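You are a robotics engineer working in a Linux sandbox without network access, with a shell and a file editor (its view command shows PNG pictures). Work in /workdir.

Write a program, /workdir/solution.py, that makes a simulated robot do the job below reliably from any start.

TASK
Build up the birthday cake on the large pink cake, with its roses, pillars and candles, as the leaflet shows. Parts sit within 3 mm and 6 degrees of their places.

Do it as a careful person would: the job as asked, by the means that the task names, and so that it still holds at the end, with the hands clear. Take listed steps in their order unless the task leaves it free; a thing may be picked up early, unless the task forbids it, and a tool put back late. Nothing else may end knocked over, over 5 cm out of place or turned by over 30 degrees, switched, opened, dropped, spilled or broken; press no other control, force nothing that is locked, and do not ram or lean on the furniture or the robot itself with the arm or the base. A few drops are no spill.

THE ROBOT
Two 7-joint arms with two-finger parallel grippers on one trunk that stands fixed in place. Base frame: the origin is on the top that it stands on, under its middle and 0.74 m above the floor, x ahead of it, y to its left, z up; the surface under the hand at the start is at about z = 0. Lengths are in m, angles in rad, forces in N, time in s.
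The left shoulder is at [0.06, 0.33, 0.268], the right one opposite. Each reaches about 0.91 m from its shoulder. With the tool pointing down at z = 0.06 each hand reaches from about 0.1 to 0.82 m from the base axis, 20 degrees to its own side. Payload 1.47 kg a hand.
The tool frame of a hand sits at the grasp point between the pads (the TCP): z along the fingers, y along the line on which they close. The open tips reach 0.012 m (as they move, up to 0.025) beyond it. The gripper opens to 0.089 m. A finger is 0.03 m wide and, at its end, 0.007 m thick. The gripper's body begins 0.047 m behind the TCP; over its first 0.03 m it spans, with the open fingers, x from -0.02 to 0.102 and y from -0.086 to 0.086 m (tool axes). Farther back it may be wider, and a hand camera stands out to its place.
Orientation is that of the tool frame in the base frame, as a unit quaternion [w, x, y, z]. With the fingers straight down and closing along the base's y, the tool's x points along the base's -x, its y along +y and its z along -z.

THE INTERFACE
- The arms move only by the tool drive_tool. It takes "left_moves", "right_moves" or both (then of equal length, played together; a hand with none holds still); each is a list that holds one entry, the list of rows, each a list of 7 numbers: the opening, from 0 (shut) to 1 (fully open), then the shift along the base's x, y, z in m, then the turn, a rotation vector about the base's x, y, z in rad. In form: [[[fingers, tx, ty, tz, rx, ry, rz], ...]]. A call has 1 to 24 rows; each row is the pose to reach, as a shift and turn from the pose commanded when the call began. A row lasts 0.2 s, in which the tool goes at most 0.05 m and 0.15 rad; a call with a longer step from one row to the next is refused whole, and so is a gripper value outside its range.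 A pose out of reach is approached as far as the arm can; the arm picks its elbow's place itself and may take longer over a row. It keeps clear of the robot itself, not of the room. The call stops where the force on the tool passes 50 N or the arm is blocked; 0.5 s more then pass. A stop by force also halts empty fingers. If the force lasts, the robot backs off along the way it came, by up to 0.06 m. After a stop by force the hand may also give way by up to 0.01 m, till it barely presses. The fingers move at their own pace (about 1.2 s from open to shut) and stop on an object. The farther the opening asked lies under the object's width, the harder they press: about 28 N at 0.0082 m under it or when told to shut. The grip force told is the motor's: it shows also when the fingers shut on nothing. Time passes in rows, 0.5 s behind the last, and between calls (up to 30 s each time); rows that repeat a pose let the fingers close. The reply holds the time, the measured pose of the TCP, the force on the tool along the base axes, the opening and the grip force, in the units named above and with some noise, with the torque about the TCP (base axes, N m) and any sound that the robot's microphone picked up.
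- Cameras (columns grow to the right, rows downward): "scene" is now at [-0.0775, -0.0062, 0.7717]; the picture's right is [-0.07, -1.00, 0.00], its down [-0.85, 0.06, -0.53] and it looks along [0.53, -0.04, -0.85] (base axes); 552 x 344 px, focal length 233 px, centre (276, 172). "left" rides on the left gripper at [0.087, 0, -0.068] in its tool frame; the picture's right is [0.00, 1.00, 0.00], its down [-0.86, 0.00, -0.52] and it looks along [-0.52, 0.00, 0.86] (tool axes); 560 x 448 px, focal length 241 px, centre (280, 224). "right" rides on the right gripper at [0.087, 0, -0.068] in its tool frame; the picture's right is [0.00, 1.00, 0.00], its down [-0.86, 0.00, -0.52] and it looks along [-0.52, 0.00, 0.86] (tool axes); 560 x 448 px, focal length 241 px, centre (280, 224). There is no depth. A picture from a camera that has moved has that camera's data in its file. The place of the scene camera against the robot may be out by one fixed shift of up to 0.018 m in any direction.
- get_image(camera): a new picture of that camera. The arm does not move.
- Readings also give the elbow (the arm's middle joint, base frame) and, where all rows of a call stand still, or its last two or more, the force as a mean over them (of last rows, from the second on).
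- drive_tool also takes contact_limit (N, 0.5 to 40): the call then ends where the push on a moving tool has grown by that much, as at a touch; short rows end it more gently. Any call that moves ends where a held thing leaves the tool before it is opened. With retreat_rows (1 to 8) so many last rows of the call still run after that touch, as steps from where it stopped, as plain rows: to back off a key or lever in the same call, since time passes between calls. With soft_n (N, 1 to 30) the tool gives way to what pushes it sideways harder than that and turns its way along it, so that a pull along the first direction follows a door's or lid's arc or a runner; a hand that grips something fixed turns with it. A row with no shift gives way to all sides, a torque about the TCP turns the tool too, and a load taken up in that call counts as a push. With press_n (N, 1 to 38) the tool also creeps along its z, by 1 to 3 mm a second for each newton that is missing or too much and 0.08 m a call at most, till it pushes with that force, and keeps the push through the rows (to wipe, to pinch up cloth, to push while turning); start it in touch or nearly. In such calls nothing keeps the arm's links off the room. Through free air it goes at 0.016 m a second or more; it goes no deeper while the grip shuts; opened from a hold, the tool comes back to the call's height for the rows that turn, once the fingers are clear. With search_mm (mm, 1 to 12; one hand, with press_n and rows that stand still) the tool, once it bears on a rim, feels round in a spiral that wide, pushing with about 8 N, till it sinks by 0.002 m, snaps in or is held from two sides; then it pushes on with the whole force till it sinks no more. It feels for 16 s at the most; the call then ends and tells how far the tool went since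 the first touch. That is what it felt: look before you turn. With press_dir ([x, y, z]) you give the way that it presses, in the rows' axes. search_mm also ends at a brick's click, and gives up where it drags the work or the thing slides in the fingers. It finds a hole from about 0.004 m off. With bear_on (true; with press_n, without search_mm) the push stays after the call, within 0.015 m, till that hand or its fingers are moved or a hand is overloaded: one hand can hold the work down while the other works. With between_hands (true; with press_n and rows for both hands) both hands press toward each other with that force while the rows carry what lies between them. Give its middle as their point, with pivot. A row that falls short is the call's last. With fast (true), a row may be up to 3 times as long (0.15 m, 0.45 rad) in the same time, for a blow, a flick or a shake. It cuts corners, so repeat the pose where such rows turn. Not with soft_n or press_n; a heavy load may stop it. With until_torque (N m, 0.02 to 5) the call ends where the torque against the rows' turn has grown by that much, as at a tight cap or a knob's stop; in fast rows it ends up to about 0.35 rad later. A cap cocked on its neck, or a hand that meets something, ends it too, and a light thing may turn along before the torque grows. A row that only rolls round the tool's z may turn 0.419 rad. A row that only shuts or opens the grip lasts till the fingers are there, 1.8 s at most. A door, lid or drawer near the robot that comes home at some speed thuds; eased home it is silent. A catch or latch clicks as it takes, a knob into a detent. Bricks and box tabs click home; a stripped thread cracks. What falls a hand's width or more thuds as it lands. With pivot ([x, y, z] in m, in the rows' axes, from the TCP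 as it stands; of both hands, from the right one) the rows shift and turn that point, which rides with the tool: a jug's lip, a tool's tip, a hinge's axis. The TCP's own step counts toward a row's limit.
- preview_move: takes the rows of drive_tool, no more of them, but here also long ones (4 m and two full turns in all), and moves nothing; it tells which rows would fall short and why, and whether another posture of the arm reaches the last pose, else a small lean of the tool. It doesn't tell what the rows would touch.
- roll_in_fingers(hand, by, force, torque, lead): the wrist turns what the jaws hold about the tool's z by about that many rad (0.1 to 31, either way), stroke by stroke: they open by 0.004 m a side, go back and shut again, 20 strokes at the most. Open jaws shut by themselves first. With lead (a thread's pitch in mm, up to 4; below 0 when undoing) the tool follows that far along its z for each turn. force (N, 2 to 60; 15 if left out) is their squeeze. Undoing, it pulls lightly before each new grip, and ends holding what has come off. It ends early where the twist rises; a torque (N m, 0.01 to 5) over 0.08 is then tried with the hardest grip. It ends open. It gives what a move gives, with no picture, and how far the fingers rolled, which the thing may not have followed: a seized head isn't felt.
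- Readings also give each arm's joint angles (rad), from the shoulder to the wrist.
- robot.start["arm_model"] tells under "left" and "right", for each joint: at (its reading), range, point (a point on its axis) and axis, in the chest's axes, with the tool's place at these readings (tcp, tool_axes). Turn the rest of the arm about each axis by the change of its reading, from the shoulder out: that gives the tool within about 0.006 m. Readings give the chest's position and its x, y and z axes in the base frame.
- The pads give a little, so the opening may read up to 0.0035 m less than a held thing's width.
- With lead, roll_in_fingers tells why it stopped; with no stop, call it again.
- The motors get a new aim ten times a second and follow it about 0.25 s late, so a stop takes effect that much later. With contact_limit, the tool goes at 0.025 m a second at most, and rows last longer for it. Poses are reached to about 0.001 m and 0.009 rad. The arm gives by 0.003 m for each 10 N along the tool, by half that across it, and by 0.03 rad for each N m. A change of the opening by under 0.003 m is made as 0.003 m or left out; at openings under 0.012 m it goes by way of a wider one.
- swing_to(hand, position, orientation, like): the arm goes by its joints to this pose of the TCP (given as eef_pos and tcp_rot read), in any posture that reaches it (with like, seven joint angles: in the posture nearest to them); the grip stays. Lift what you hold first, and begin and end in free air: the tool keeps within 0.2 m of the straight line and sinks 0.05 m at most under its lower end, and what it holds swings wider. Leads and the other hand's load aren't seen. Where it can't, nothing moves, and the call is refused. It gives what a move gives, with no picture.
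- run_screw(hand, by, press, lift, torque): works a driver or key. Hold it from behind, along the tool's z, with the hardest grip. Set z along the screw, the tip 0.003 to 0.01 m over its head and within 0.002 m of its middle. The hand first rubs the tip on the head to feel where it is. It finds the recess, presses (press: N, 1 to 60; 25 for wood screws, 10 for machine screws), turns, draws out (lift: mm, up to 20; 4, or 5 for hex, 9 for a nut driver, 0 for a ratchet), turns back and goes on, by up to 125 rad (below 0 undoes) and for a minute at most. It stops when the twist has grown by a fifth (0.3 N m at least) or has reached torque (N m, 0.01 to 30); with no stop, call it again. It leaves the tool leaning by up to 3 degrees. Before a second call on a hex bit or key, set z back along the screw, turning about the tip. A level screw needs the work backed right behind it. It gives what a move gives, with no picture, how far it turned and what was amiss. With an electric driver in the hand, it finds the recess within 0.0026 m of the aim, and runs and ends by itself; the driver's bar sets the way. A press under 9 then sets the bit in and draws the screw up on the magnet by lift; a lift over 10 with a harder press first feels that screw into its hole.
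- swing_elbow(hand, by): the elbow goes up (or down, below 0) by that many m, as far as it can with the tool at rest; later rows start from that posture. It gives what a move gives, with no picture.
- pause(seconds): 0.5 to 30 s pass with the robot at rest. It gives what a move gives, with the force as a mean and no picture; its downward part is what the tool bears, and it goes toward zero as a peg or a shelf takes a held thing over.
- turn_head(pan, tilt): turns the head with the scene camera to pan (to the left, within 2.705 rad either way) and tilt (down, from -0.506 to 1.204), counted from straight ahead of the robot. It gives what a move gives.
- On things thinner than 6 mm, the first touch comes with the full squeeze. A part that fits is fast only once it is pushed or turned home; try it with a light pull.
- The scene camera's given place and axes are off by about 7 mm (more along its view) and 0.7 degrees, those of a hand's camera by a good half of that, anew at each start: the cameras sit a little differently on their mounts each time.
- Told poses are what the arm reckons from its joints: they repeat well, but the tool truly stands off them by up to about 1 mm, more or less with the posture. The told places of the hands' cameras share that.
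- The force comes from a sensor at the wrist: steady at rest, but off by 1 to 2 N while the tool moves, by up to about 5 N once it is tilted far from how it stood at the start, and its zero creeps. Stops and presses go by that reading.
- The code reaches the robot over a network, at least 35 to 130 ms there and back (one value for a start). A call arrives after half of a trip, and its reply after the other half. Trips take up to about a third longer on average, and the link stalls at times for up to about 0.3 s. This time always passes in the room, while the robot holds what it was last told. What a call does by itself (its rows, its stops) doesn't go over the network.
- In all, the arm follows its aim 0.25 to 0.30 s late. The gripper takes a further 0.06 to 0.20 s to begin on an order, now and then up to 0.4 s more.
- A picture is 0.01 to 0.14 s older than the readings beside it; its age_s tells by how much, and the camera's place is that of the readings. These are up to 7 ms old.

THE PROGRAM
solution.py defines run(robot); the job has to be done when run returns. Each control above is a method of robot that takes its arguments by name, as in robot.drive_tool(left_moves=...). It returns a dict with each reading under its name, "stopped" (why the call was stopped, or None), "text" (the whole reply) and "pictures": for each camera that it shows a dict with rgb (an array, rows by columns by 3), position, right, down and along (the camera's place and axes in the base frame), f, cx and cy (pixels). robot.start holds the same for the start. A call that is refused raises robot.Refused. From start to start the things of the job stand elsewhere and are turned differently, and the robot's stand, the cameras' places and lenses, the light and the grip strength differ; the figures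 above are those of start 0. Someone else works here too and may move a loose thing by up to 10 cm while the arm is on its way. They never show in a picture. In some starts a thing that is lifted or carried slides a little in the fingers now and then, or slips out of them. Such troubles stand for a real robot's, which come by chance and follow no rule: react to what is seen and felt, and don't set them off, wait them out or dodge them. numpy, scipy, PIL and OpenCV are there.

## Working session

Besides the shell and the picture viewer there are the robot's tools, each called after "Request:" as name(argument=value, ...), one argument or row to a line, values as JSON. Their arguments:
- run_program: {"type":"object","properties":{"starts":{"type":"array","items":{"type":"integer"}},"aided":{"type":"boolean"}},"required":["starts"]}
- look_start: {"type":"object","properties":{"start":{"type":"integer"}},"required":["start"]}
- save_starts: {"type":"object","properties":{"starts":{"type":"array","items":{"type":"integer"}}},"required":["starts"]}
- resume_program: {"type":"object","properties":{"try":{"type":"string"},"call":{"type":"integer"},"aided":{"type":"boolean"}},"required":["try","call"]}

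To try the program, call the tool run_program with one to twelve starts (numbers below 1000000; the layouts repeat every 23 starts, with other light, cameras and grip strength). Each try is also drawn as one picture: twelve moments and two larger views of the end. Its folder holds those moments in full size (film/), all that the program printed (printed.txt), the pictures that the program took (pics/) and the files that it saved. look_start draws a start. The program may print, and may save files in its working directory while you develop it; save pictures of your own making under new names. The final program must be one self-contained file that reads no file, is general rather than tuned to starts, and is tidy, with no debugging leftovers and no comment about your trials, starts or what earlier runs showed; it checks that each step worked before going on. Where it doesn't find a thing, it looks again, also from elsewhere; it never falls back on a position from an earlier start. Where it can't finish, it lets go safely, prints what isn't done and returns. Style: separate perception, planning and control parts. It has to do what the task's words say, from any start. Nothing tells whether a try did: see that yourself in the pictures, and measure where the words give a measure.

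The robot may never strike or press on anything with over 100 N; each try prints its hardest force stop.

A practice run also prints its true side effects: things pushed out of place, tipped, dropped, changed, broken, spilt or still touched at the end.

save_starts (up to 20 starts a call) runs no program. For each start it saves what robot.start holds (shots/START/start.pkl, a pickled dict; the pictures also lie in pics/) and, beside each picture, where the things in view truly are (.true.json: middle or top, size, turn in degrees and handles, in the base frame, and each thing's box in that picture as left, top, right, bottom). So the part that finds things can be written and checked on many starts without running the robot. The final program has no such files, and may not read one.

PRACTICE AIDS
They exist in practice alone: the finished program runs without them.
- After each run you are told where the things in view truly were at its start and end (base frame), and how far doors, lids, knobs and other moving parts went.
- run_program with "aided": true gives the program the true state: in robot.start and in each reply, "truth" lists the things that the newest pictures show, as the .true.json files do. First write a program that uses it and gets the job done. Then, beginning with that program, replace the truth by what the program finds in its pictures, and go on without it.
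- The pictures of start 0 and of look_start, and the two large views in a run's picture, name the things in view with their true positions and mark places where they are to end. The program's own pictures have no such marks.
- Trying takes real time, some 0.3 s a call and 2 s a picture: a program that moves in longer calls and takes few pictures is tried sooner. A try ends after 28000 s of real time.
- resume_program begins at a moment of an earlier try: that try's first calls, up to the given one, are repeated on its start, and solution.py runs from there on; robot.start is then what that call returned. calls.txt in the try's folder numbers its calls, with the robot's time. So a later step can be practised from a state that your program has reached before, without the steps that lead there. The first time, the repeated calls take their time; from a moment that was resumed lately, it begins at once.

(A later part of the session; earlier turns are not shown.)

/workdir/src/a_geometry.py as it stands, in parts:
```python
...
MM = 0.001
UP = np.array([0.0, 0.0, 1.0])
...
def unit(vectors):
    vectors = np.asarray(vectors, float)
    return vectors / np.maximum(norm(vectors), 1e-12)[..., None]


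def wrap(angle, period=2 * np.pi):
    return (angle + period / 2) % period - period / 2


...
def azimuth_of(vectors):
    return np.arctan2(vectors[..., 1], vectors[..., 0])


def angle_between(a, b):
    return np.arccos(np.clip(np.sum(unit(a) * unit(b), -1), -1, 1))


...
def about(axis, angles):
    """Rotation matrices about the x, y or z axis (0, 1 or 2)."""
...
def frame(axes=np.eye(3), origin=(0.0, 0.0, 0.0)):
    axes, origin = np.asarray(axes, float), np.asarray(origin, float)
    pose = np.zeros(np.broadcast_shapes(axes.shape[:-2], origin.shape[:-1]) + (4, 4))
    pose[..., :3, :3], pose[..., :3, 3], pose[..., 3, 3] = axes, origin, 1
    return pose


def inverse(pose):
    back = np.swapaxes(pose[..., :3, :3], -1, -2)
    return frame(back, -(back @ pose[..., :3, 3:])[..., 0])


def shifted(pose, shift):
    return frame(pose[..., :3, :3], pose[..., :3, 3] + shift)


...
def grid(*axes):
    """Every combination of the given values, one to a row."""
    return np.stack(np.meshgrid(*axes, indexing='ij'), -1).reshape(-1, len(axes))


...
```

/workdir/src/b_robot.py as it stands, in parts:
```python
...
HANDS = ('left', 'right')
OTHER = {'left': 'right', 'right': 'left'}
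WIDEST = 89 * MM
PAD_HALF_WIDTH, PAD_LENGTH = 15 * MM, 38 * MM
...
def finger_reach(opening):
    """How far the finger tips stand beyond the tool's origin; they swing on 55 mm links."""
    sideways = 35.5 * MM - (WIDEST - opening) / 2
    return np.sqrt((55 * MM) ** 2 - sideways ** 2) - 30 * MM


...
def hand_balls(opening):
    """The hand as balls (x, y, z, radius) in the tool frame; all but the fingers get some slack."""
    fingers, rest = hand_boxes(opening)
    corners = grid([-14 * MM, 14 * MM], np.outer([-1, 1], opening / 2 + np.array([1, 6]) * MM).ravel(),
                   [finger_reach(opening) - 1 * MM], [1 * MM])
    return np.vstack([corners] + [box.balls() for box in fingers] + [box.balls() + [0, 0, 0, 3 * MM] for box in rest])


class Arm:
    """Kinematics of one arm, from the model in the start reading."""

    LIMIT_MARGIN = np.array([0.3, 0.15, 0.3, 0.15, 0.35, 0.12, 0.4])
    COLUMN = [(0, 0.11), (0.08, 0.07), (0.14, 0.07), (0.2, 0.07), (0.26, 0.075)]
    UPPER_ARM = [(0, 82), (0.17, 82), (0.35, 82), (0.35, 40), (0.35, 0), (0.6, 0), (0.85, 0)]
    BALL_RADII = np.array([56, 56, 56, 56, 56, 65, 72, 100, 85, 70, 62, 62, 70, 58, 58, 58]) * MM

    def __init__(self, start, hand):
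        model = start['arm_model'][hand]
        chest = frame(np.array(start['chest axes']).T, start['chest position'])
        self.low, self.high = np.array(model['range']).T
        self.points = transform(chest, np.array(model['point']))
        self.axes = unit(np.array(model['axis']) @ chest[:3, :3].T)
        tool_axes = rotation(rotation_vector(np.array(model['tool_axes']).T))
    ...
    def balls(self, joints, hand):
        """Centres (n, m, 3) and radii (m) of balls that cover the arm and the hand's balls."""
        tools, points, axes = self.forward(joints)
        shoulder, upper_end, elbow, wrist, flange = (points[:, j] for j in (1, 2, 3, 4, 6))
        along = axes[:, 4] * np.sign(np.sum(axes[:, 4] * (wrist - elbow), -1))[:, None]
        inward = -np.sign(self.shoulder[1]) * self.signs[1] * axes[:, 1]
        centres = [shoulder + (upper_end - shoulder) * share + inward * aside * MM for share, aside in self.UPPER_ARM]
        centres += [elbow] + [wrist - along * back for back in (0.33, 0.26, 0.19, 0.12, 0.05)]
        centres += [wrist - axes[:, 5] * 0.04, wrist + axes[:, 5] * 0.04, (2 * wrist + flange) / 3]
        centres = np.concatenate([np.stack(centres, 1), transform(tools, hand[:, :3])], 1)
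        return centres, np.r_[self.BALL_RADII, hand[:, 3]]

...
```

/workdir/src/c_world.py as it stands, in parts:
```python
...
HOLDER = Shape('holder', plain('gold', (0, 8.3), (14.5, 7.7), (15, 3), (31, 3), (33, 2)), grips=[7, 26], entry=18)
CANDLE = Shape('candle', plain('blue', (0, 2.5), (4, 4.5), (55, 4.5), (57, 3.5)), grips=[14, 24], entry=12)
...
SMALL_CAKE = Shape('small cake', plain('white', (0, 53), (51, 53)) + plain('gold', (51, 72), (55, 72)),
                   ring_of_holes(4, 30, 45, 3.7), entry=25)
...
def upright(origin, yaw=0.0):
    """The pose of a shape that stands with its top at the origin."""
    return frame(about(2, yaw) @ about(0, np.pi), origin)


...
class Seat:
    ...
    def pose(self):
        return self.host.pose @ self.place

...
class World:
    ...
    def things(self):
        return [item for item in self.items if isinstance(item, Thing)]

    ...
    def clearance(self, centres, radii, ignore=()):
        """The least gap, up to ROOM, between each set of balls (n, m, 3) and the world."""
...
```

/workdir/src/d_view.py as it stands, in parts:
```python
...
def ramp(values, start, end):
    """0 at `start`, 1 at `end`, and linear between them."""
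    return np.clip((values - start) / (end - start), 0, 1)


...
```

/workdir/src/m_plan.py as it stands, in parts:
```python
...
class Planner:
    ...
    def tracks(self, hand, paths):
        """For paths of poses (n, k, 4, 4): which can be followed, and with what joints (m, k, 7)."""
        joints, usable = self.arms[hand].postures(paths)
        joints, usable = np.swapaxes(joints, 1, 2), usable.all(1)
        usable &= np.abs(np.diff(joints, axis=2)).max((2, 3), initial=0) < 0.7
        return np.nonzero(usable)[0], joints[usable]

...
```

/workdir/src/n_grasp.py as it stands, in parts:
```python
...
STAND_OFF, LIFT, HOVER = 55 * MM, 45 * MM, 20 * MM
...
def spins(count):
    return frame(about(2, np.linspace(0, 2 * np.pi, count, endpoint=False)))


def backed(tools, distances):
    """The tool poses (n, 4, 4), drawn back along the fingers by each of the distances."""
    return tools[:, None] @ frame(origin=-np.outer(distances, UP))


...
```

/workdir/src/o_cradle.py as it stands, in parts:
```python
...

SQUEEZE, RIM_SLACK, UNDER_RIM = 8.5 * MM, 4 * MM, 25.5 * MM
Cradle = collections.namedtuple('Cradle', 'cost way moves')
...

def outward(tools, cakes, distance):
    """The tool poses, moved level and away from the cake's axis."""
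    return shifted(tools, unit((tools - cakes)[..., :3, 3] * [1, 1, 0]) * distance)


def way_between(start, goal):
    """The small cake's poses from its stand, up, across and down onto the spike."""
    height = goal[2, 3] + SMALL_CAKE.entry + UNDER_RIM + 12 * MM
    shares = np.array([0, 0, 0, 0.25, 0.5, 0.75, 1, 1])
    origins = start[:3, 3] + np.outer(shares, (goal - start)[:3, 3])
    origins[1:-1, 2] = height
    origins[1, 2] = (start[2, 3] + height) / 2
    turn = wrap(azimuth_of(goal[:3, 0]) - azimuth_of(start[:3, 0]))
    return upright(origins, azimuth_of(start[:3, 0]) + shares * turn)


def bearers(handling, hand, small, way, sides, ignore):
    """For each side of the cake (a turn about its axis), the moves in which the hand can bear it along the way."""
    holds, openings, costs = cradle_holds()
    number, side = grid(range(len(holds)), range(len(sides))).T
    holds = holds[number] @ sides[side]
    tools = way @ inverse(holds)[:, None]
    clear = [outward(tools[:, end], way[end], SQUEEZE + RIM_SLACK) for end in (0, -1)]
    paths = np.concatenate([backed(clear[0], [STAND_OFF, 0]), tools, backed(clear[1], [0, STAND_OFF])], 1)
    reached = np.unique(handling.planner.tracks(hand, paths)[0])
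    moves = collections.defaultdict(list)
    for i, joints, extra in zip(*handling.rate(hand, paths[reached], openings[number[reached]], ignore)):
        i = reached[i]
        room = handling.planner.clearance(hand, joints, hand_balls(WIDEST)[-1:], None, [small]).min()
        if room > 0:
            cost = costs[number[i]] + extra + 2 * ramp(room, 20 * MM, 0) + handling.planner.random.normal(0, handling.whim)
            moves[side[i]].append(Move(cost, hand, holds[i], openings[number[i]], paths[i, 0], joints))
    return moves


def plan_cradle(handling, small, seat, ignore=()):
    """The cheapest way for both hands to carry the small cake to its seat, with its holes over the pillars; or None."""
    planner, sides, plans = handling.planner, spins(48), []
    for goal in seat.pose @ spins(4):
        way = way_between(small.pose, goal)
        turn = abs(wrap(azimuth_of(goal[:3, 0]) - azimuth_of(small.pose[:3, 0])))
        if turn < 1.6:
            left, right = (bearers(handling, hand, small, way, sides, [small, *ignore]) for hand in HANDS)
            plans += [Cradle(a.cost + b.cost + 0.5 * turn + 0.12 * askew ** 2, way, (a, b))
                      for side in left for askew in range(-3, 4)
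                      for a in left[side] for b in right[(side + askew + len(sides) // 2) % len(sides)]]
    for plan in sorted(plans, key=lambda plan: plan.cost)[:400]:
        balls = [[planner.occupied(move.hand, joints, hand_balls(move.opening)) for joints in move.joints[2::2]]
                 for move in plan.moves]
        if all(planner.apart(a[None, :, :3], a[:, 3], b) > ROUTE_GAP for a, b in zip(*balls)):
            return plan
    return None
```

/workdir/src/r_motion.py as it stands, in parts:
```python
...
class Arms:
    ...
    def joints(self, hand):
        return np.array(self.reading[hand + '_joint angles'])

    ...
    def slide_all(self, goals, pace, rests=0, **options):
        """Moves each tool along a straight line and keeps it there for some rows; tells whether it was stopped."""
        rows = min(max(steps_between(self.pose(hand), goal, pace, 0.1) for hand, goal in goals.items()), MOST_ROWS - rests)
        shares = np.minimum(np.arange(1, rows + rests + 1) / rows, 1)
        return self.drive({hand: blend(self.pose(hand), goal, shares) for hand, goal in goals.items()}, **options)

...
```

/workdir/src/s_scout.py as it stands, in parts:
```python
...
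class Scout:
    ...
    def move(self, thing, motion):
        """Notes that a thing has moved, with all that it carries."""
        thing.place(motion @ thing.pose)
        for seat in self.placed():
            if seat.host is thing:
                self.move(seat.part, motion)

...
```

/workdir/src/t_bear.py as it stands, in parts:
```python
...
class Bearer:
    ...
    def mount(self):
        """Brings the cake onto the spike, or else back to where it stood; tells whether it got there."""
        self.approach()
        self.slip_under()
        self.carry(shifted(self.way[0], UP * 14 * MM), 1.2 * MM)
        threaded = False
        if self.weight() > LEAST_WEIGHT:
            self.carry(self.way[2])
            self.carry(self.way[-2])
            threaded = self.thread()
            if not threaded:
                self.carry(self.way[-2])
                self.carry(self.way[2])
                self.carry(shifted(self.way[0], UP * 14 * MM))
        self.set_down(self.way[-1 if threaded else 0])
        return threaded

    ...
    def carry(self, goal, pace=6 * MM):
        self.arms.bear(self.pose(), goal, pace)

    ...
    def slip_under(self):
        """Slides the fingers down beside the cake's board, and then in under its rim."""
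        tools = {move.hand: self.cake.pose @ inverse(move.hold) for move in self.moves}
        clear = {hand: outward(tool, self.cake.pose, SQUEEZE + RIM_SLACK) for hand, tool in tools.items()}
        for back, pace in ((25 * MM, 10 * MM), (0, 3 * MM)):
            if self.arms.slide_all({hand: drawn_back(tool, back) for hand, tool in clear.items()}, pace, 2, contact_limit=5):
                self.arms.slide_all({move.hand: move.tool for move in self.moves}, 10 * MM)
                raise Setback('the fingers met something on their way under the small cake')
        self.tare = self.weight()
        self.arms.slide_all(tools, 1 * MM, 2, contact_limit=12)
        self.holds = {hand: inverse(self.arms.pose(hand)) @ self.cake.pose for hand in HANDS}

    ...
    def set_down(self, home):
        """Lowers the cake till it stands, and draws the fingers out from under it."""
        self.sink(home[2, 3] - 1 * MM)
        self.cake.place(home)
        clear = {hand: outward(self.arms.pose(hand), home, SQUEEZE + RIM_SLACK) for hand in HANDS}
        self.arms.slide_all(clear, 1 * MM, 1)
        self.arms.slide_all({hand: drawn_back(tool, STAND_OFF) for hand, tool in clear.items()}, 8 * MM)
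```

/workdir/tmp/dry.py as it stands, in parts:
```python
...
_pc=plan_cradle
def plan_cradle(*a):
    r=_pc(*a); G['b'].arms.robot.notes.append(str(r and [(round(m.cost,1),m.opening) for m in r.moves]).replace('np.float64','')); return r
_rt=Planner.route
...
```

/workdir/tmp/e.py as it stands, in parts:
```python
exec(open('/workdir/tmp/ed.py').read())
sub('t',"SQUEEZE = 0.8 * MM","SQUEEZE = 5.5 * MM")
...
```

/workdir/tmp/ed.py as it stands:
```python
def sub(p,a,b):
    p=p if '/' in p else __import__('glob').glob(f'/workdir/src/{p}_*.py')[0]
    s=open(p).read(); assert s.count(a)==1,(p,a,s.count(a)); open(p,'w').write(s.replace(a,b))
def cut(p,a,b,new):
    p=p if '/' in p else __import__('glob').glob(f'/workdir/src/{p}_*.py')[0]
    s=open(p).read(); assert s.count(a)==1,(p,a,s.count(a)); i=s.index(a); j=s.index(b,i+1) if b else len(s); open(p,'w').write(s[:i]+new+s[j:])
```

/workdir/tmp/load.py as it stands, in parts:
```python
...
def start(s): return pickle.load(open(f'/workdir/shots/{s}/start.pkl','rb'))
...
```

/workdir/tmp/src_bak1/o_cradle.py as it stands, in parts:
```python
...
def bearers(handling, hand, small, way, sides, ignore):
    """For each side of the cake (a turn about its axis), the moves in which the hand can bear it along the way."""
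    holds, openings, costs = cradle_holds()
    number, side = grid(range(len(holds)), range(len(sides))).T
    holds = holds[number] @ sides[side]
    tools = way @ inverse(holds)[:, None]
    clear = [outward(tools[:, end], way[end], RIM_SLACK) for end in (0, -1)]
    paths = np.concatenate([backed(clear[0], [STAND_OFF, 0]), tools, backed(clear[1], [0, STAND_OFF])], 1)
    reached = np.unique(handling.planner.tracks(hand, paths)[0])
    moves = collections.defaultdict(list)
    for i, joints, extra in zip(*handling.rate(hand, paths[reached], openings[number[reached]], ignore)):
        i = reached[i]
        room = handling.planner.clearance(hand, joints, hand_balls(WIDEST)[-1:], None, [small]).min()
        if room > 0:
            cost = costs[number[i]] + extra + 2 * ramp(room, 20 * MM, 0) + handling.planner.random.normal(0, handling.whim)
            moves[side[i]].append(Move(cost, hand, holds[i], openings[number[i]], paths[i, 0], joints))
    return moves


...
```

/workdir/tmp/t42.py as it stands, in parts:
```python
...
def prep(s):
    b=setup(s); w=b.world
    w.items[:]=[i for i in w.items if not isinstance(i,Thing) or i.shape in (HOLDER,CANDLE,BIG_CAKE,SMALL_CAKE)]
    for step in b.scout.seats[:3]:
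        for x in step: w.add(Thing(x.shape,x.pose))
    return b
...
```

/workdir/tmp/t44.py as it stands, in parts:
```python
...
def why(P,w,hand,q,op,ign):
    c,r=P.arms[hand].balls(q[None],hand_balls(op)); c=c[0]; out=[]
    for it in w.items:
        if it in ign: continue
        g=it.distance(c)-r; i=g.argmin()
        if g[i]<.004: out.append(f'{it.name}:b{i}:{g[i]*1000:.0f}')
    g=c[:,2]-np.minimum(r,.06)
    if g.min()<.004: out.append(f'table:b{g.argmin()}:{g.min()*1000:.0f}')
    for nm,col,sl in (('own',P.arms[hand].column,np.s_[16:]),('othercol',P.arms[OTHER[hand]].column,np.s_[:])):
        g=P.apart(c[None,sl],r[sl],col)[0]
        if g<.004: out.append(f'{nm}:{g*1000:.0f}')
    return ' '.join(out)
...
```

```bash
cd /workdir; cat > tmp/e1.py <<'EOF'
exec(open('/workdir/tmp/ed.py').read())
sub('b',"(0.35, 0), (0.6, 0), (0.85, 0)]","(0.35, 0), (0.6, 0)]")
sub('b',"[56, 56, 56, 56, 56, 65, 72, 100, 85, 70, 62, 62, 70, 58, 58, 58]","[56, 56, 56, 56, 56, 60, 60, 60, 60, 60, 85, 70, 62, 62, 70, 58, 58, 58]")
sub('b',"""        inward = -np.sign(self.shoulder[1]) * self.signs[1] * axes[:, 1]
""","""        inward, across = (-np.sign(self.shoulder[1]) * self.signs[j] * axes[:, j] for j in (1, 3))
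""")
sub('b',"""        centres += [elbow] + [wrist""","""        centres += [(centres[-1] + elbow + across * 0.05) / 2] + [elbow + across * aside for aside in (-0.05, 0, 0.05)]
        centres += [wrist""")
cut('o','SQUEEZE, RIM_SLACK','def outward','''SQUEEZE, RIM_SLACK, UNDER_RIM = 8.5 * MM, 3 * MM, 25.5 * MM
SIDES = 72
Cradle = collections.namedtuple('Cradle', 'cost way moves')
Cradle.__doc__ = """The poses through which the small cake is carried, and each hand's move for that."""


def cradle_holds():
    """Ways to touch the cake's board with two open fingers that slant under its rim: holds, openings and costs."""
    lean, opening, flip = grid(np.radians([24, 30, 36, 42]), np.array([55, 72, 86]) * MM, [0, np.pi]).T
    axes = about(1, np.pi + lean)
    beyond = (UNDER_RIM - 2 * PAD_HALF_WIDTH * np.sin(lean)) / np.cos(lean)
    rim = np.c_[np.sqrt(SMALL_CAKE.radius ** 2 - opening ** 2 / 4), 0 * lean, 0 * lean - SMALL_CAKE.length]
    origins = rim - axes[..., 0] * PAD_HALF_WIDTH - axes[..., 2] * (finger_reach(opening) - beyond)[:, None]
    tools = frame(axes @ about(2, flip), origins)
    return inverse(tools) @ upright((0, 0, 0)), opening, 40 * (lean - np.radians(30)) ** 2 + 0.3 * (opening < 0.07)


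def widest_gap(openings, askew):
    """The widest angle between the four fingers round the rim, with the hands that far from being opposite."""
    return np.pi + abs(askew) - np.arcsin(np.array(openings) / 2 / SMALL_CAKE.radius).sum()


''')
cut('o','    shares = np.array([0, 0, 0,','    turn = wrap(azimuth_of(goal[:3, 0]) - azimuth_of(start','''    shares = np.r_[np.zeros(4), np.linspace(0, 1, 7), 1]
    origins = start[:3, 3] + np.outer(shares, (goal - start)[:3, 3])
    origins[:-1, 2] = np.r_[np.linspace(start[2, 3], height, 5), np.full(6, height)]
''')
sub('o',"""    clear = [outward(tools[:, end], way[end], SQUEEZE + RIM_SLACK) for end in (0, -1)]
    paths = np.concatenate([backed(clear[0], [STAND_OFF, 0]), tools, backed(clear[1], [0, STAND_OFF])], 1)
    reached = np.unique(handling.planner.tracks(hand, paths)[0])
""","""    clear = [outward(tools[:, end], way[end], RIM_SLACK) for end in (0, -1)]
    paths = np.concatenate([backed(clear[0], [STAND_OFF, 0]), tools[:, 1:], backed(clear[1], [0, STAND_OFF])], 1)
    reached = np.unique(handling.planner.tracks(hand, paths)[0])
""")
sub('o',"hand_balls(WIDEST)[-1:], None, [small]).min()","hand_balls(WIDEST)[-1:], None, ignore).min()")
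cut('o','def plan_cradle','    for plan in sorted','''def plan_cradle(handling, small, seat, ignore=()):
    """The cheapest way for both hands to carry the small cake to its seat, with its holes over the pillars; or None."""
    planner, plans = handling.planner, []
    for goal in seat.pose @ spins(4):
        way = way_between(small.pose, goal)
        turn = abs(wrap(azimuth_of(goal[:3, 0]) - azimuth_of(small.pose[:3, 0])))
        if turn < 1.7:
            left, right = (bearers(handling, hand, small, way, spins(SIDES), [small, *ignore]) for hand in HANDS)
            for (side, lefts), (facing, rights) in itertools.product(left.items(), right.items()):
                askew = wrap(2 * np.pi * (side - facing) / SIDES + np.pi)
                for a, b in itertools.product(lefts, rights) if abs(askew) < 0.9 else ():
                    gap = widest_gap([a.opening, b.opening], askew)
                    if gap < np.radians(156):
                        cost = a.cost + b.cost + 0.5 * turn + 4 * ramp(gap, np.radians(115), np.radians(156)) ** 2
                        plans.append(Cradle(cost + askew ** 2, way, (a, b)))
''')
sub('o',"move.joints[2::2]]","move.joints[1::3]]")
sub('t',"""            self.carry(self.way[2])
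            self.carry(self.way[-2])
            threaded""","""            self.carry(aloft)
            self.carry(self.way[-2])
            threaded""")
sub('t',"""                self.carry(self.way[2])
""","""                self.carry(aloft)
""")
sub('t',"""        threaded = False
""","""        threaded, aloft = False, shifted(self.way[0], UP * (self.way[-2] - self.way[0])[2, 3])
""")
sub('t',"""        clear = {hand: outward(tool, self.cake.pose, SQUEEZE + RIM_SLACK) for hand, tool in tools.items()}
""","""        clear = {hand: outward(tool, self.cake.pose, RIM_SLACK) for hand, tool in tools.items()}
""")
sub('t',"""        self.arms.slide_all(tools, 1 * MM, 2, contact_limit=12)
""","""        sides = {hand: unit((tool - self.cake.pose)[:3, 3] * [1, 1, 0]) for hand, tool in tools.items()}
        squeezed = {hand: shifted(tools[hand], SQUEEZE * unit(sides[OTHER[hand]] - sides[hand])) for hand in HANDS}
        self.arms.slide_all(squeezed, 1 * MM, 2, contact_limit=12)
""")
sub('t',"""        clear = {hand: outward(self.arms.pose(hand), home, SQUEEZE + RIM_SLACK) for hand in HANDS}
""","""        borne = shifted(self.pose(), UP * (home - self.pose())[2, 3])
        clear = {move.hand: outward(borne @ inverse(move.hold), borne, RIM_SLACK + 1 * MM) for move in self.moves}
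""")
EOF
python3 tmp/e1.py; sed -i 's/np.s_\[16:\]/np.s_[18:]/' tmp/t44.py
cat > tmp/t48.py <<'EOF'
import sys
exec(open('/workdir/tmp/t42.py').read().split("if __name__=='__main__':\n  for")[0])
def show(tag,w,P,H,small,seat):
    t=time.time(); p=_pc(H,small,seat); ig=''
    if p is None: p=_pc(H,small,seat,[x for x in w.things() if x.shape in (HOLDER,CANDLE)]); ig='IGNORING'
    print(tag,ig,f'{time.time()-t:.1f}s',None if p is None else (round(p.cost,1),[f'{m.hand[0]} az{np.degrees(azimuth_of((m.tool-p.way[0])[:3,3])):.0f} lean{np.degrees(angle_between(m.tool[:3,2],-UP)):.0f} {"in" if m.tool[2,0]>0 else "out"} w{m.opening*1000:.0f} c{m.cost:.1f} j6 {np.abs(m.joints[:,5]).min():.2f} room{P.clearance(m.hand,m.joints,hand_balls(WIDEST)[-1:],None,[small]).min()*1000:.0f}' for m in p.moves],'turn',round(np.degrees(wrap(azimuth_of(p.way[-1,:3,0])-azimuth_of(p.way[0,:3,0]))))),flush=True)
if __name__=='__main__':
  for s in map(int,sys.argv[1:]):
    b=prep(s); show(s,b.world,b.planner,b.handling,b.scout.small,b.scout.seats[3][0])
EOF
(OMP_NUM_THREADS=1 python3 tmp/t48.py 0 1 2 3 4 6 & OMP_NUM_THREADS=1 python3 tmp/t48.py 7 9 11 13 18 19; wait) | sed 's/np.float64//'
```

```text
7  3.4s ((6.3), ['l az85 lean30 in w72 c3.6 j6 0.56 room30', 'r az-80 lean30 out w86 c2.2 j6 0.28 room26'], 'turn', 0)
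0  3.6s ((6.6), ['l az84 lean30 in w55 c3.3 j6 0.59 room30', 'r az-91 lean36 in w86 c3.0 j6 0.40 room30'], 'turn', 0)
9  3.2s ((6.5), ['l az85 lean30 in w55 c3.3 j6 0.57 room30', 'r az-80 lean30 out w86 c2.2 j6 0.27 room23'], 'turn', 0)
1  3.7s ((5.4), ['l az89 lean36 in w86 c3.2 j6 0.59 room30', 'r az-76 lean30 out w86 c2.0 j6 0.32 room30'], 'turn', 0)
11  4.6s ((3.4), ['l az80 lean30 out w86 c1.6 j6 0.99 room30', 'r az-100 lean30 in w72 c1.8 j6 0.43 room19'], 'turn', 0)
2  4.5s ((4.2), ['l az63 lean30 out w86 c1.6 j6 1.12 room30', 'r az-117 lean30 in w72 c2.5 j6 0.22 room18'], 'turn', 2)
13  3.6s ((10.7), ['l az54 lean24 in w86 c4.1 j6 0.61 room30', 'r az-81 lean36 out w86 c2.7 j6 0.29 room19'], 'turn', -2)
3  3.5s ((6.6), ['l az85 lean30 in w55 c3.3 j6 0.57 room30', 'r az-90 lean36 in w86 c3.0 j6 0.44 room30'], 'turn', 0)
18  3.1s ((6.6), ['l az85 lean30 in w55 c3.3 j6 0.57 room30', 'r az-80 lean30 out w86 c2.2 j6 0.27 room23'], 'turn', -2)
4  4.5s ((5.2), ['l az70 lean30 out w86 c1.6 j6 1.05 room30', 'r az-110 lean30 in w72 c3.5 j6 0.23 room7'], 'turn', 0)
19  3.8s ((6.3), ['l az63 lean30 out w86 c1.6 j6 1.18 room25', 'r az-117 lean30 in w55 c4.5 j6 0.24 room0'], 'turn', 0)
6  4.1s ((4.8), ['l az65 lean30 out w86 c1.6 j6 1.18 room30', 'r az-115 lean30 in w72 c3.1 j6 0.33 room9'], 'turn', 3)
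```

```bash
cd /workdir; python3 - <<'EOF'
exec(open('/workdir/tmp/ed.py').read())
sub('t',"""        borne = shifted(self.pose(), UP * (home - self.pose())[2, 3])
        clear = {move.hand: outward(borne @ inverse(move.hold), borne, RIM_SLACK + 1 * MM) for move in self.moves}
""","""        clear = {move.hand: outward(self.pose() @ inverse(move.hold), home, RIM_SLACK + 1 * MM) for move in self.moves}
""")
EOF
cat src/u_job.py src/z_run.py; cat tmp/res.sh tmp/r1.py
```

```text
# ======================================================================================
# Control: the job
# ======================================================================================

FAIR_COST, DETOUR_COST, PATIENCE = 8.0, 4.5, 12
TOUCH, PUSH, PULL = 3.0, 6.5, 14.0


class Builder:
    """Brings the parts into their seats, one after the other."""

    def __init__(self, robot):
        self.world = World()
        self.planner = Planner(robot.start, self.world)
        self.handling = Handling(self.planner)
        self.arms = Arms(robot, self.planner)
        self.scout = Scout(self.arms)
        self.close_views, self.detours = {}, collections.Counter()
        self.held, self.fumbles = None, 0

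    def build(self):
        """Takes the leaflet's steps in order. The roses, which stay within reach, are checked again at the end."""
        if not self.scout.seats:
            self.scout.survey()
        for seats in self.scout.seats + self.scout.seats[:1]:
            self.complete(seats)
            if len(seats) > 1:
                with contextlib.suppress(NoWay):
                    self.scout.review(seats)
                self.complete(seats)

    def finish(self):
        """Puts down whatever is still in a hand, and takes the hands away from the work."""
        for _ in range(3):
            with contextlib.suppress(Setback):
                if self.held:
                    self.lay_down([])
        with contextlib.suppress(Setback):
            self.arms.park()

    def undone(self):
        """The names of the parts that are not in their places."""
        if not self.scout.seats:
            return ['all parts']
        return [seat.shape.name for seats in self.scout.seats for seat in seats if not seat.part]

    def complete(self, seats):
        """Works till the seats of one step are filled, and sorts out what goes wrong on the way."""
        trouble, in_vain = None, 0
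        while free := [seat for seat in seats if not seat.part]:
            if in_vain > PATIENCE:
                raise trouble or Setback(f'a {free[0].shape.name} would not go into its place')
            self.handling.whim = 0.1 * max(in_vain - 1, 0)
            try:
                if trouble:
                    self.recover(trouble)
                trouble = None
                self.advance(free)
            except Setback as setback:
                trouble = setback
            in_vain = 0 if any(seat.part for seat in free) else in_vain + 1

    def recover(self, trouble):
        """Finds out again what the trouble has put in doubt."""
        self.close_views.clear()
        if self.held:
            self.fumbles += 1
            self.feel()
        if isinstance(trouble, NoWay):
            self.arms.park()
        elif isinstance(trouble, Lost) and trouble.shape in PARTS:
            self.scout.search(trouble.shape, trouble.spot)
        elif isinstance(trouble, Lost):
            self.scout.search_cake(trouble.shape)

    def advance(self, seats):
        """Takes one step toward filling the seats: seats a part, or brings it to where it is easier to take."""
        if self.held:
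            hand, thing, hold = self.held
            put = self.insertion(seats, thing, hand, hold[None], np.zeros(1)) if self.fumbles < 3 else None
        elif seats[0].shape is SMALL_CAKE:
            return self.mount(seats[0])
        else:
            thing, pick, put = self.choose(seats)
            if seat := self.seat_under(thing, seats):
                return self.confirm(thing, seat)
            if pick is None:
                return self.drag(thing)
            self.take(thing, pick)
        if put is None:
            return self.lay_down(seats)
        return self.insert(min(seats, key=lambda seat: norm((put.tool @ put.hold - seat.pose)[:3, 3])), put)

    def mount(self, seat):
        """Sets the small cake on the spike, once there is room for the hands on both sides of it."""
        scout, small = self.scout, self.scout.small
        if scout.lacking(HOLDER):
            scout.search(HOLDER, small.top)
        scout.find_spike(seat)
        scout.locate(small, 20 * MM)
        plan = plan_cradle(self.handling, small, seat)
        if plan is None:
            return self.clear_stand(seat)
        if not Bearer(self.arms, small, plan).mount():
            raise Setback('the small cake did not get onto the spike')
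        scout.locate(small, 8 * MM, 12 * MM)
        if norm(small.top - seat.pose[:3, 3]) > 4 * MM:
            raise Setback('the small cake does not sit on the plate')
        seat.part = small
        return None

    def clear_stand(self, seat):
        """Takes away a loose part that keeps the hands from the small cake."""
        small = self.scout.small
        near = sorted(self.scout.loose(HOLDER) + self.scout.loose(CANDLE), key=lambda thing: small.distance(thing.middle))
        thing = next((thing for i, thing in enumerate(near) if plan_cradle(self.handling, small, seat, near[:i + 1])), None)
        if thing is None:
            raise Setback('no way to take the small cake')
        self.close_views[thing] = self.scout.inspect(thing)
        detour = self.handling.paired(thing, functools.partial(self.laying, thing), False)
        if detour is None:
            return self.drag(thing)
        self.take(thing, detour[0])
        return self.lay_down([])

    @staticmethod
    def seat_under(thing, seats):
        """The seat in which a part stands already, or None."""
        for seat in seats:
            miss = thing.top - seat.pose[:3, 3]
            if seat.shape is thing.shape and thing.axis[2] < -0.99 and norm(miss[:2]) < 3 * MM and miss[2] < seat.shape.entry - 4 * MM:
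                return seat
        return None

    def choose(self, seats):
        """The part to take next, and its pick and insertion if it has any. Awkward parts go first, while there is most room."""
        shapes = dict.fromkeys(seat.shape for seat in seats)
        plans, parts = [], [thing for shape in shapes for thing in self.scout.loose(shape)]
        for thing in sorted(parts, key=lambda thing: -thing.axis[2]):
            if thing not in self.close_views:
                self.close_views[thing] = self.scout.inspect(thing)
            if self.seat_under(thing, seats):
                return thing, None, None
            direct = self.handling.paired(thing, functools.partial(self.insertion, seats, thing), True)
            if direct:
                plans.append((direct[1].cost, thing, *direct))
            toll = DETOUR_COST * (1 + self.detours[thing])
            if not direct or direct[1].cost > toll + 1:
                detour = self.handling.paired(thing, functools.partial(self.laying, thing), False)
                if detour:
                    plans.append((detour[1].cost + toll, thing, detour[0], None))
            if any(plan[0] < FAIR_COST for plan in plans):
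                break
        if plans:
            return min(plans, key=lambda plan: plan[0])[1:]
        if len(parts) < len(seats):
            raise Lost(next(seat.shape for seat in seats if self.scout.lacking(seat.shape)), seats[0].mouth)
        return min(parts, key=lambda thing: self.detours[thing]), None, None

    def insertion(self, seats, thing, hand, holds, costs):
        return self.handling.insertion(hand, thing, holds, costs, [seat for seat in seats if seat.shape is thing.shape])

    def layings(self, thing, hand, holds, costs, count):
        return self.handling.layings(hand, thing, holds, costs, self.handling.free_spots(hand, self.scout.board, thing), count)

    def laying(self, thing, hand, holds, costs):
        return next(iter(self.layings(thing, hand, holds, costs, 1)), None)

    def serves(self, put, thing, seats):
        """Whether a part that this move has laid down can then be taken straight to a seat."""
        pose = put.tool @ put.hold
        floor = level_under(pose[:3, 3], [self.world.mat()])
        lying = Thing(thing.shape, frame(axes_along(pose[:3, 2] * [1, 1, 0], UP), pose[:3, 3] * [1, 1, 0] + UP * (floor + thing.shape.radius)))
        self.world.add(lying)
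        plan = self.handling.paired(lying, functools.partial(self.insertion, seats, lying), True)
        self.world.items.remove(lying)
        return plan is not None and plan[1].cost < FAIR_COST

    def drag(self, thing):
        """Draws a part out of a corner, with the finger tips on top of it."""
        plan = self.handling.dragging(thing)
        self.detours[thing] += 1
        if plan is None:
            raise Setback(f'no way to take a {thing.name}')
        arms, (move, shift) = self.arms, plan
        hand = move.hand
        del self.close_views[thing]
        arms.grip(hand, move.opening)
        arms.go(hand, shifted(move.tool, UP * LIFT), move.joints)
        arms.slide(hand, shifted(move.tool, UP * 8 * MM), 12 * MM, 1)
        arms.slide(hand, shifted(move.tool, -UP * 5 * MM), 1 * MM, 1, contact_limit=TOUCH)
        start = arms.pose(hand)
        arms.slide(hand, shifted(start, shift), 4 * MM, 1, press_n=5, press_dir=[0, 0, -1], contact_limit=PULL)
        thing.place(shifted(thing.pose, (arms.pose(hand) - start)[:3, 3] * [1, 1, 0]))
        arms.slide(hand, shifted(arms.pose(hand), UP * LIFT), 10 * MM)

    def take(self, thing, pick):
        """Closes in on the part, looks once more, pinches it and lifts it."""
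        arms, hand, views, before = self.arms, pick.hand, self.close_views.pop(thing), thing.pose
        arms.grip(hand, pick.opening)
        arms.go(hand, drawn_back(pick.tool, STAND_OFF), pick.joints)
        self.scout.check(thing, views + [arms.picture(hand)])
        tool = self.handling.eased(hand, thing.pose @ inverse(before) @ pick.tool, pick)
        arms.slide(hand, drawn_back(tool, 22 * MM), rests=1)
        arms.slide(hand, tool, 4 * MM, 2, contact_limit=TOUCH + 1)
        if norm(arms.pose(hand)[:3, 3] - tool[:3, 3]) > 4 * MM:
            arms.slide(hand, drawn_back(tool, STAND_OFF))
            raise Setback(f'the fingers met something on their way to a {thing.name}')
        if arms.grip(hand, 0.0) < 2.5 * MM:
            arms.grip(hand, pick.opening)
            arms.slide(hand, drawn_back(tool, STAND_OFF))
            raise Setback(f'the fingers missed a {thing.name}')
        self.world.items.remove(thing)
        self.note_hold(hand, thing, pinched(inverse(arms.pose(hand)) @ thing.pose, thing.shape))
        arms.slide(hand, shifted(arms.pose(hand), UP * 15 * MM), 5 * MM, contact_limit=PULL)
        arms.slide(hand, shifted(tool, UP * LIFT), 15 * MM)
        self.feel()

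    def note_hold(self, hand, thing, hold):
        self.held = (hand, thing, hold)
        self.arms.load[hand] = thing.shape.balls(hold)

    def forget_hold(self):
        self.arms.load[self.held[0]], self.held, self.fumbles = np.zeros((0, 4)), None, 0

    def feel(self):
        """Makes sure that the part is still between the fingers."""
        hand, thing, _ = self.held
        self.arms.rest()
        if self.arms.opening(hand) < 2.5 * MM:
            self.forget_hold()
            raise Lost(thing.shape, self.arms.pose(hand)[:3, 3])

    def let_go(self, opening, rise):
        hand, thing, hold = self.held
        tool = self.arms.pose(hand)
        self.arms.grip(hand, opening)
        self.forget_hold()
        self.world.add(thing).place(tool @ hold)
        self.arms.slide(hand, shifted(self.arms.pose(hand), UP * 15 * MM), 5 * MM)
        self.arms.slide(hand, shifted(tool, UP * rise))

    def lay_down(self, seats):
        """Lays the held part on a free spot, if possible so that it is easy to take to one of the seats."""
        hand, thing, hold = self.held
        puts = self.layings(thing, hand, hold[None], np.zeros(1), 10)
        if not puts:
            raise Setback(f'no place to lay down a {thing.name}')
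        meant = thing.shape is not PLATE and any(seat.shape is thing.shape for seat in seats)
        put = next((put for put in puts if meant and self.serves(put, thing, seats)), puts[0])
        self.arms.go(hand, shifted(put.tool, UP * LIFT), put.joints)
        self.feel()
        self.arms.slide(hand, shifted(put.tool, UP * 15 * MM))
        self.arms.slide(hand, shifted(put.tool, -UP * MM), 2 * MM, 1, contact_limit=TOUCH)
        self.let_go(put.opening, LIFT)
        self.detours[thing] += 1

    def measure_hold(self, seat, put, trust):
        """Looks at the held part over its seat and corrects the hold; returns the part's pose."""
        arms, (hand, thing, hold) = self.arms, self.held
        thing.place(arms.pose(hand) @ hold)
        views = self.scout.register(self.scout.watch(hand, thing, seat, put.joints), seat, thing.solids)
        pose = fit_held(thing.shape, [view.past(self.world.solids()) for view in views], thing.pose,
                        arms.pose(hand), self.planner.random, trust)[0]
        if thing.shape is PLATE:
            thing.place(pose)
            pose, fit = turn_to_feet([view.past(self.world.solids() + thing.solids, -2.5 * MM) for view in views], pose)
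            if fit < NO_FIT:
                raise Setback("the plate's feet do not show")
        self.note_hold(hand, thing, inverse(arms.pose(hand)) @ pose)
        return pose

    def align(self, seat, put, trust):
        """Hovers over the seat till it is known how the part lies in the hand; returns the move that fits that, or None."""
        arms, (hand, thing, _), entry = self.arms, self.held, seat.shape.entry
        for _ in range(4):
            hover = shifted(put.tool, UP * (entry + HOVER - (put.tool @ put.hold - seat.pose)[2, 3]))
            if norm((arms.pose(hand) - hover)[:3, 3]) > 0.03 or np.abs(arms.joints(hand) - put.joints[1]).max() > 0.45:
                arms.go(hand, shifted(put.tool, UP * (entry + LIFT)), put.joints)
            arms.slide(hand, hover, 12 * MM, 1)
            self.feel()
            pose = self.measure_hold(seat, put, trust)
            put = self.handling.insertion(hand, thing, self.held[2][None], np.zeros(1), [seat], pose)
            if put is None or (steps_between(arms.pose(hand), put.tool, 1, 0.09) == 1 and norm((pose - seat.pose)[:2, 3]) < 5 * MM):
                break
        return put

    def feel_in(self, seat, put, count, span):
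        """Lowers the held part into the seat's mouth, trying beside the aim if it bears on the rim; tells whether it went in."""
        arms, hand, entry = self.arms, put.hand, seat.shape.entry
        mouth = shifted(put.tool, UP * (entry - (put.tool @ put.hold - seat.pose)[2, 3]))
        for probe in probes(seat, put.tool, count, span):
            arms.slide(hand, shifted(probe @ mouth, UP * 4 * MM), 6 * MM, 2)
            arms.slide(hand, shifted(probe @ mouth, UP * 3 * MM), 1 * MM, 2)
            idle = arms.force(hand)[2]
            stopped = arms.slide(hand, shifted(probe @ mouth, -UP * min(0.6 * entry, 7 * MM)), 0.8 * MM, 2, contact_limit=TOUCH)
            if not stopped and arms.force(hand)[2] - idle < TOUCH / 2:
                return True
            arms.slide(hand, shifted(probe @ mouth, UP * 5 * MM), 4 * MM)
        return False

    def insert(self, seat, put):
        """Brings the held part over its seat, feels it in and pushes it home."""
        hand, thing, _ = self.held
        for trust, count, span in ((0.11, 2, 2 * MM), (0.02, 6, 2 * MM), (0.02, 8, 3.5 * MM)):
            put = self.align(seat, put, trust)
            if put is None:
                break
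            if self.feel_in(seat, put, count, span):
                self.arms.press(hand, put.tool[2, 3], PUSH)
                self.let_go(put.opening, seat.shape.entry + LIFT)
                return self.confirm(thing, seat)
        self.arms.slide(hand, shifted(self.arms.pose(hand), UP * LIFT))
        return self.lay_down([seat])

    def confirm(self, thing, seat):
        """Checks that the part stands in its seat, and pushes it down while it stands proud."""
        self.close_views.pop(thing, None)
        for _ in range(3):
            height = self.scout.gauge(thing, seat)
            if height < 1.8 * MM:
                seat.part = thing
                return thing.place(seat.pose)
            thing.place(shifted(seat.pose, UP * height))
            tamp = self.seat_under(thing, [seat]) and self.handling.tamping(thing, seat)
            if not tamp:
                break
            self.arms.grip(tamp.hand, 0.0)
            self.arms.go(tamp.hand, shifted(tamp.tool, UP * LIFT), tamp.joints)
            self.arms.slide(tamp.hand, shifted(tamp.tool, UP * (height + 3 * MM)), 12 * MM, 1)
            self.arms.press(tamp.hand, tamp.tool[2, 3], PUSH)
            self.arms.slide(tamp.hand, shifted(tamp.tool, UP * LIFT))
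        raise Setback(f'a {thing.name} does not go home')


def run(robot):
    builder = Builder(robot)
    try:
        builder.build()
    except Setback as setback:
        print(f'Stopped: {setback}.')
    finally:
        builder.finish()
    undone = builder.undone()
    print('Not in place: ' + ', '.join(undone) + '.' if undone else 'The cake is built.')
# usage: res.sh run state
echo "RESUME='/workdir/runs/$1/state$2.pkl'" > /workdir/tmp/r0.py; bash /workdir/tmp/build.sh tmp/devlog.py tmp/dev.py tmp/r0.py tmp/r2.py
def run(robot):
    b=begin(robot,globals().get('RESUME'))
    try: b.build()
    except Exception: log(traceback.format_exc()); print(traceback.format_exc()[-300:])
    save_state(b,'end'); b.finish(); print(b.undone()); log('* NOTE','DONE' if not b.undone() else 'UNDONE')
```

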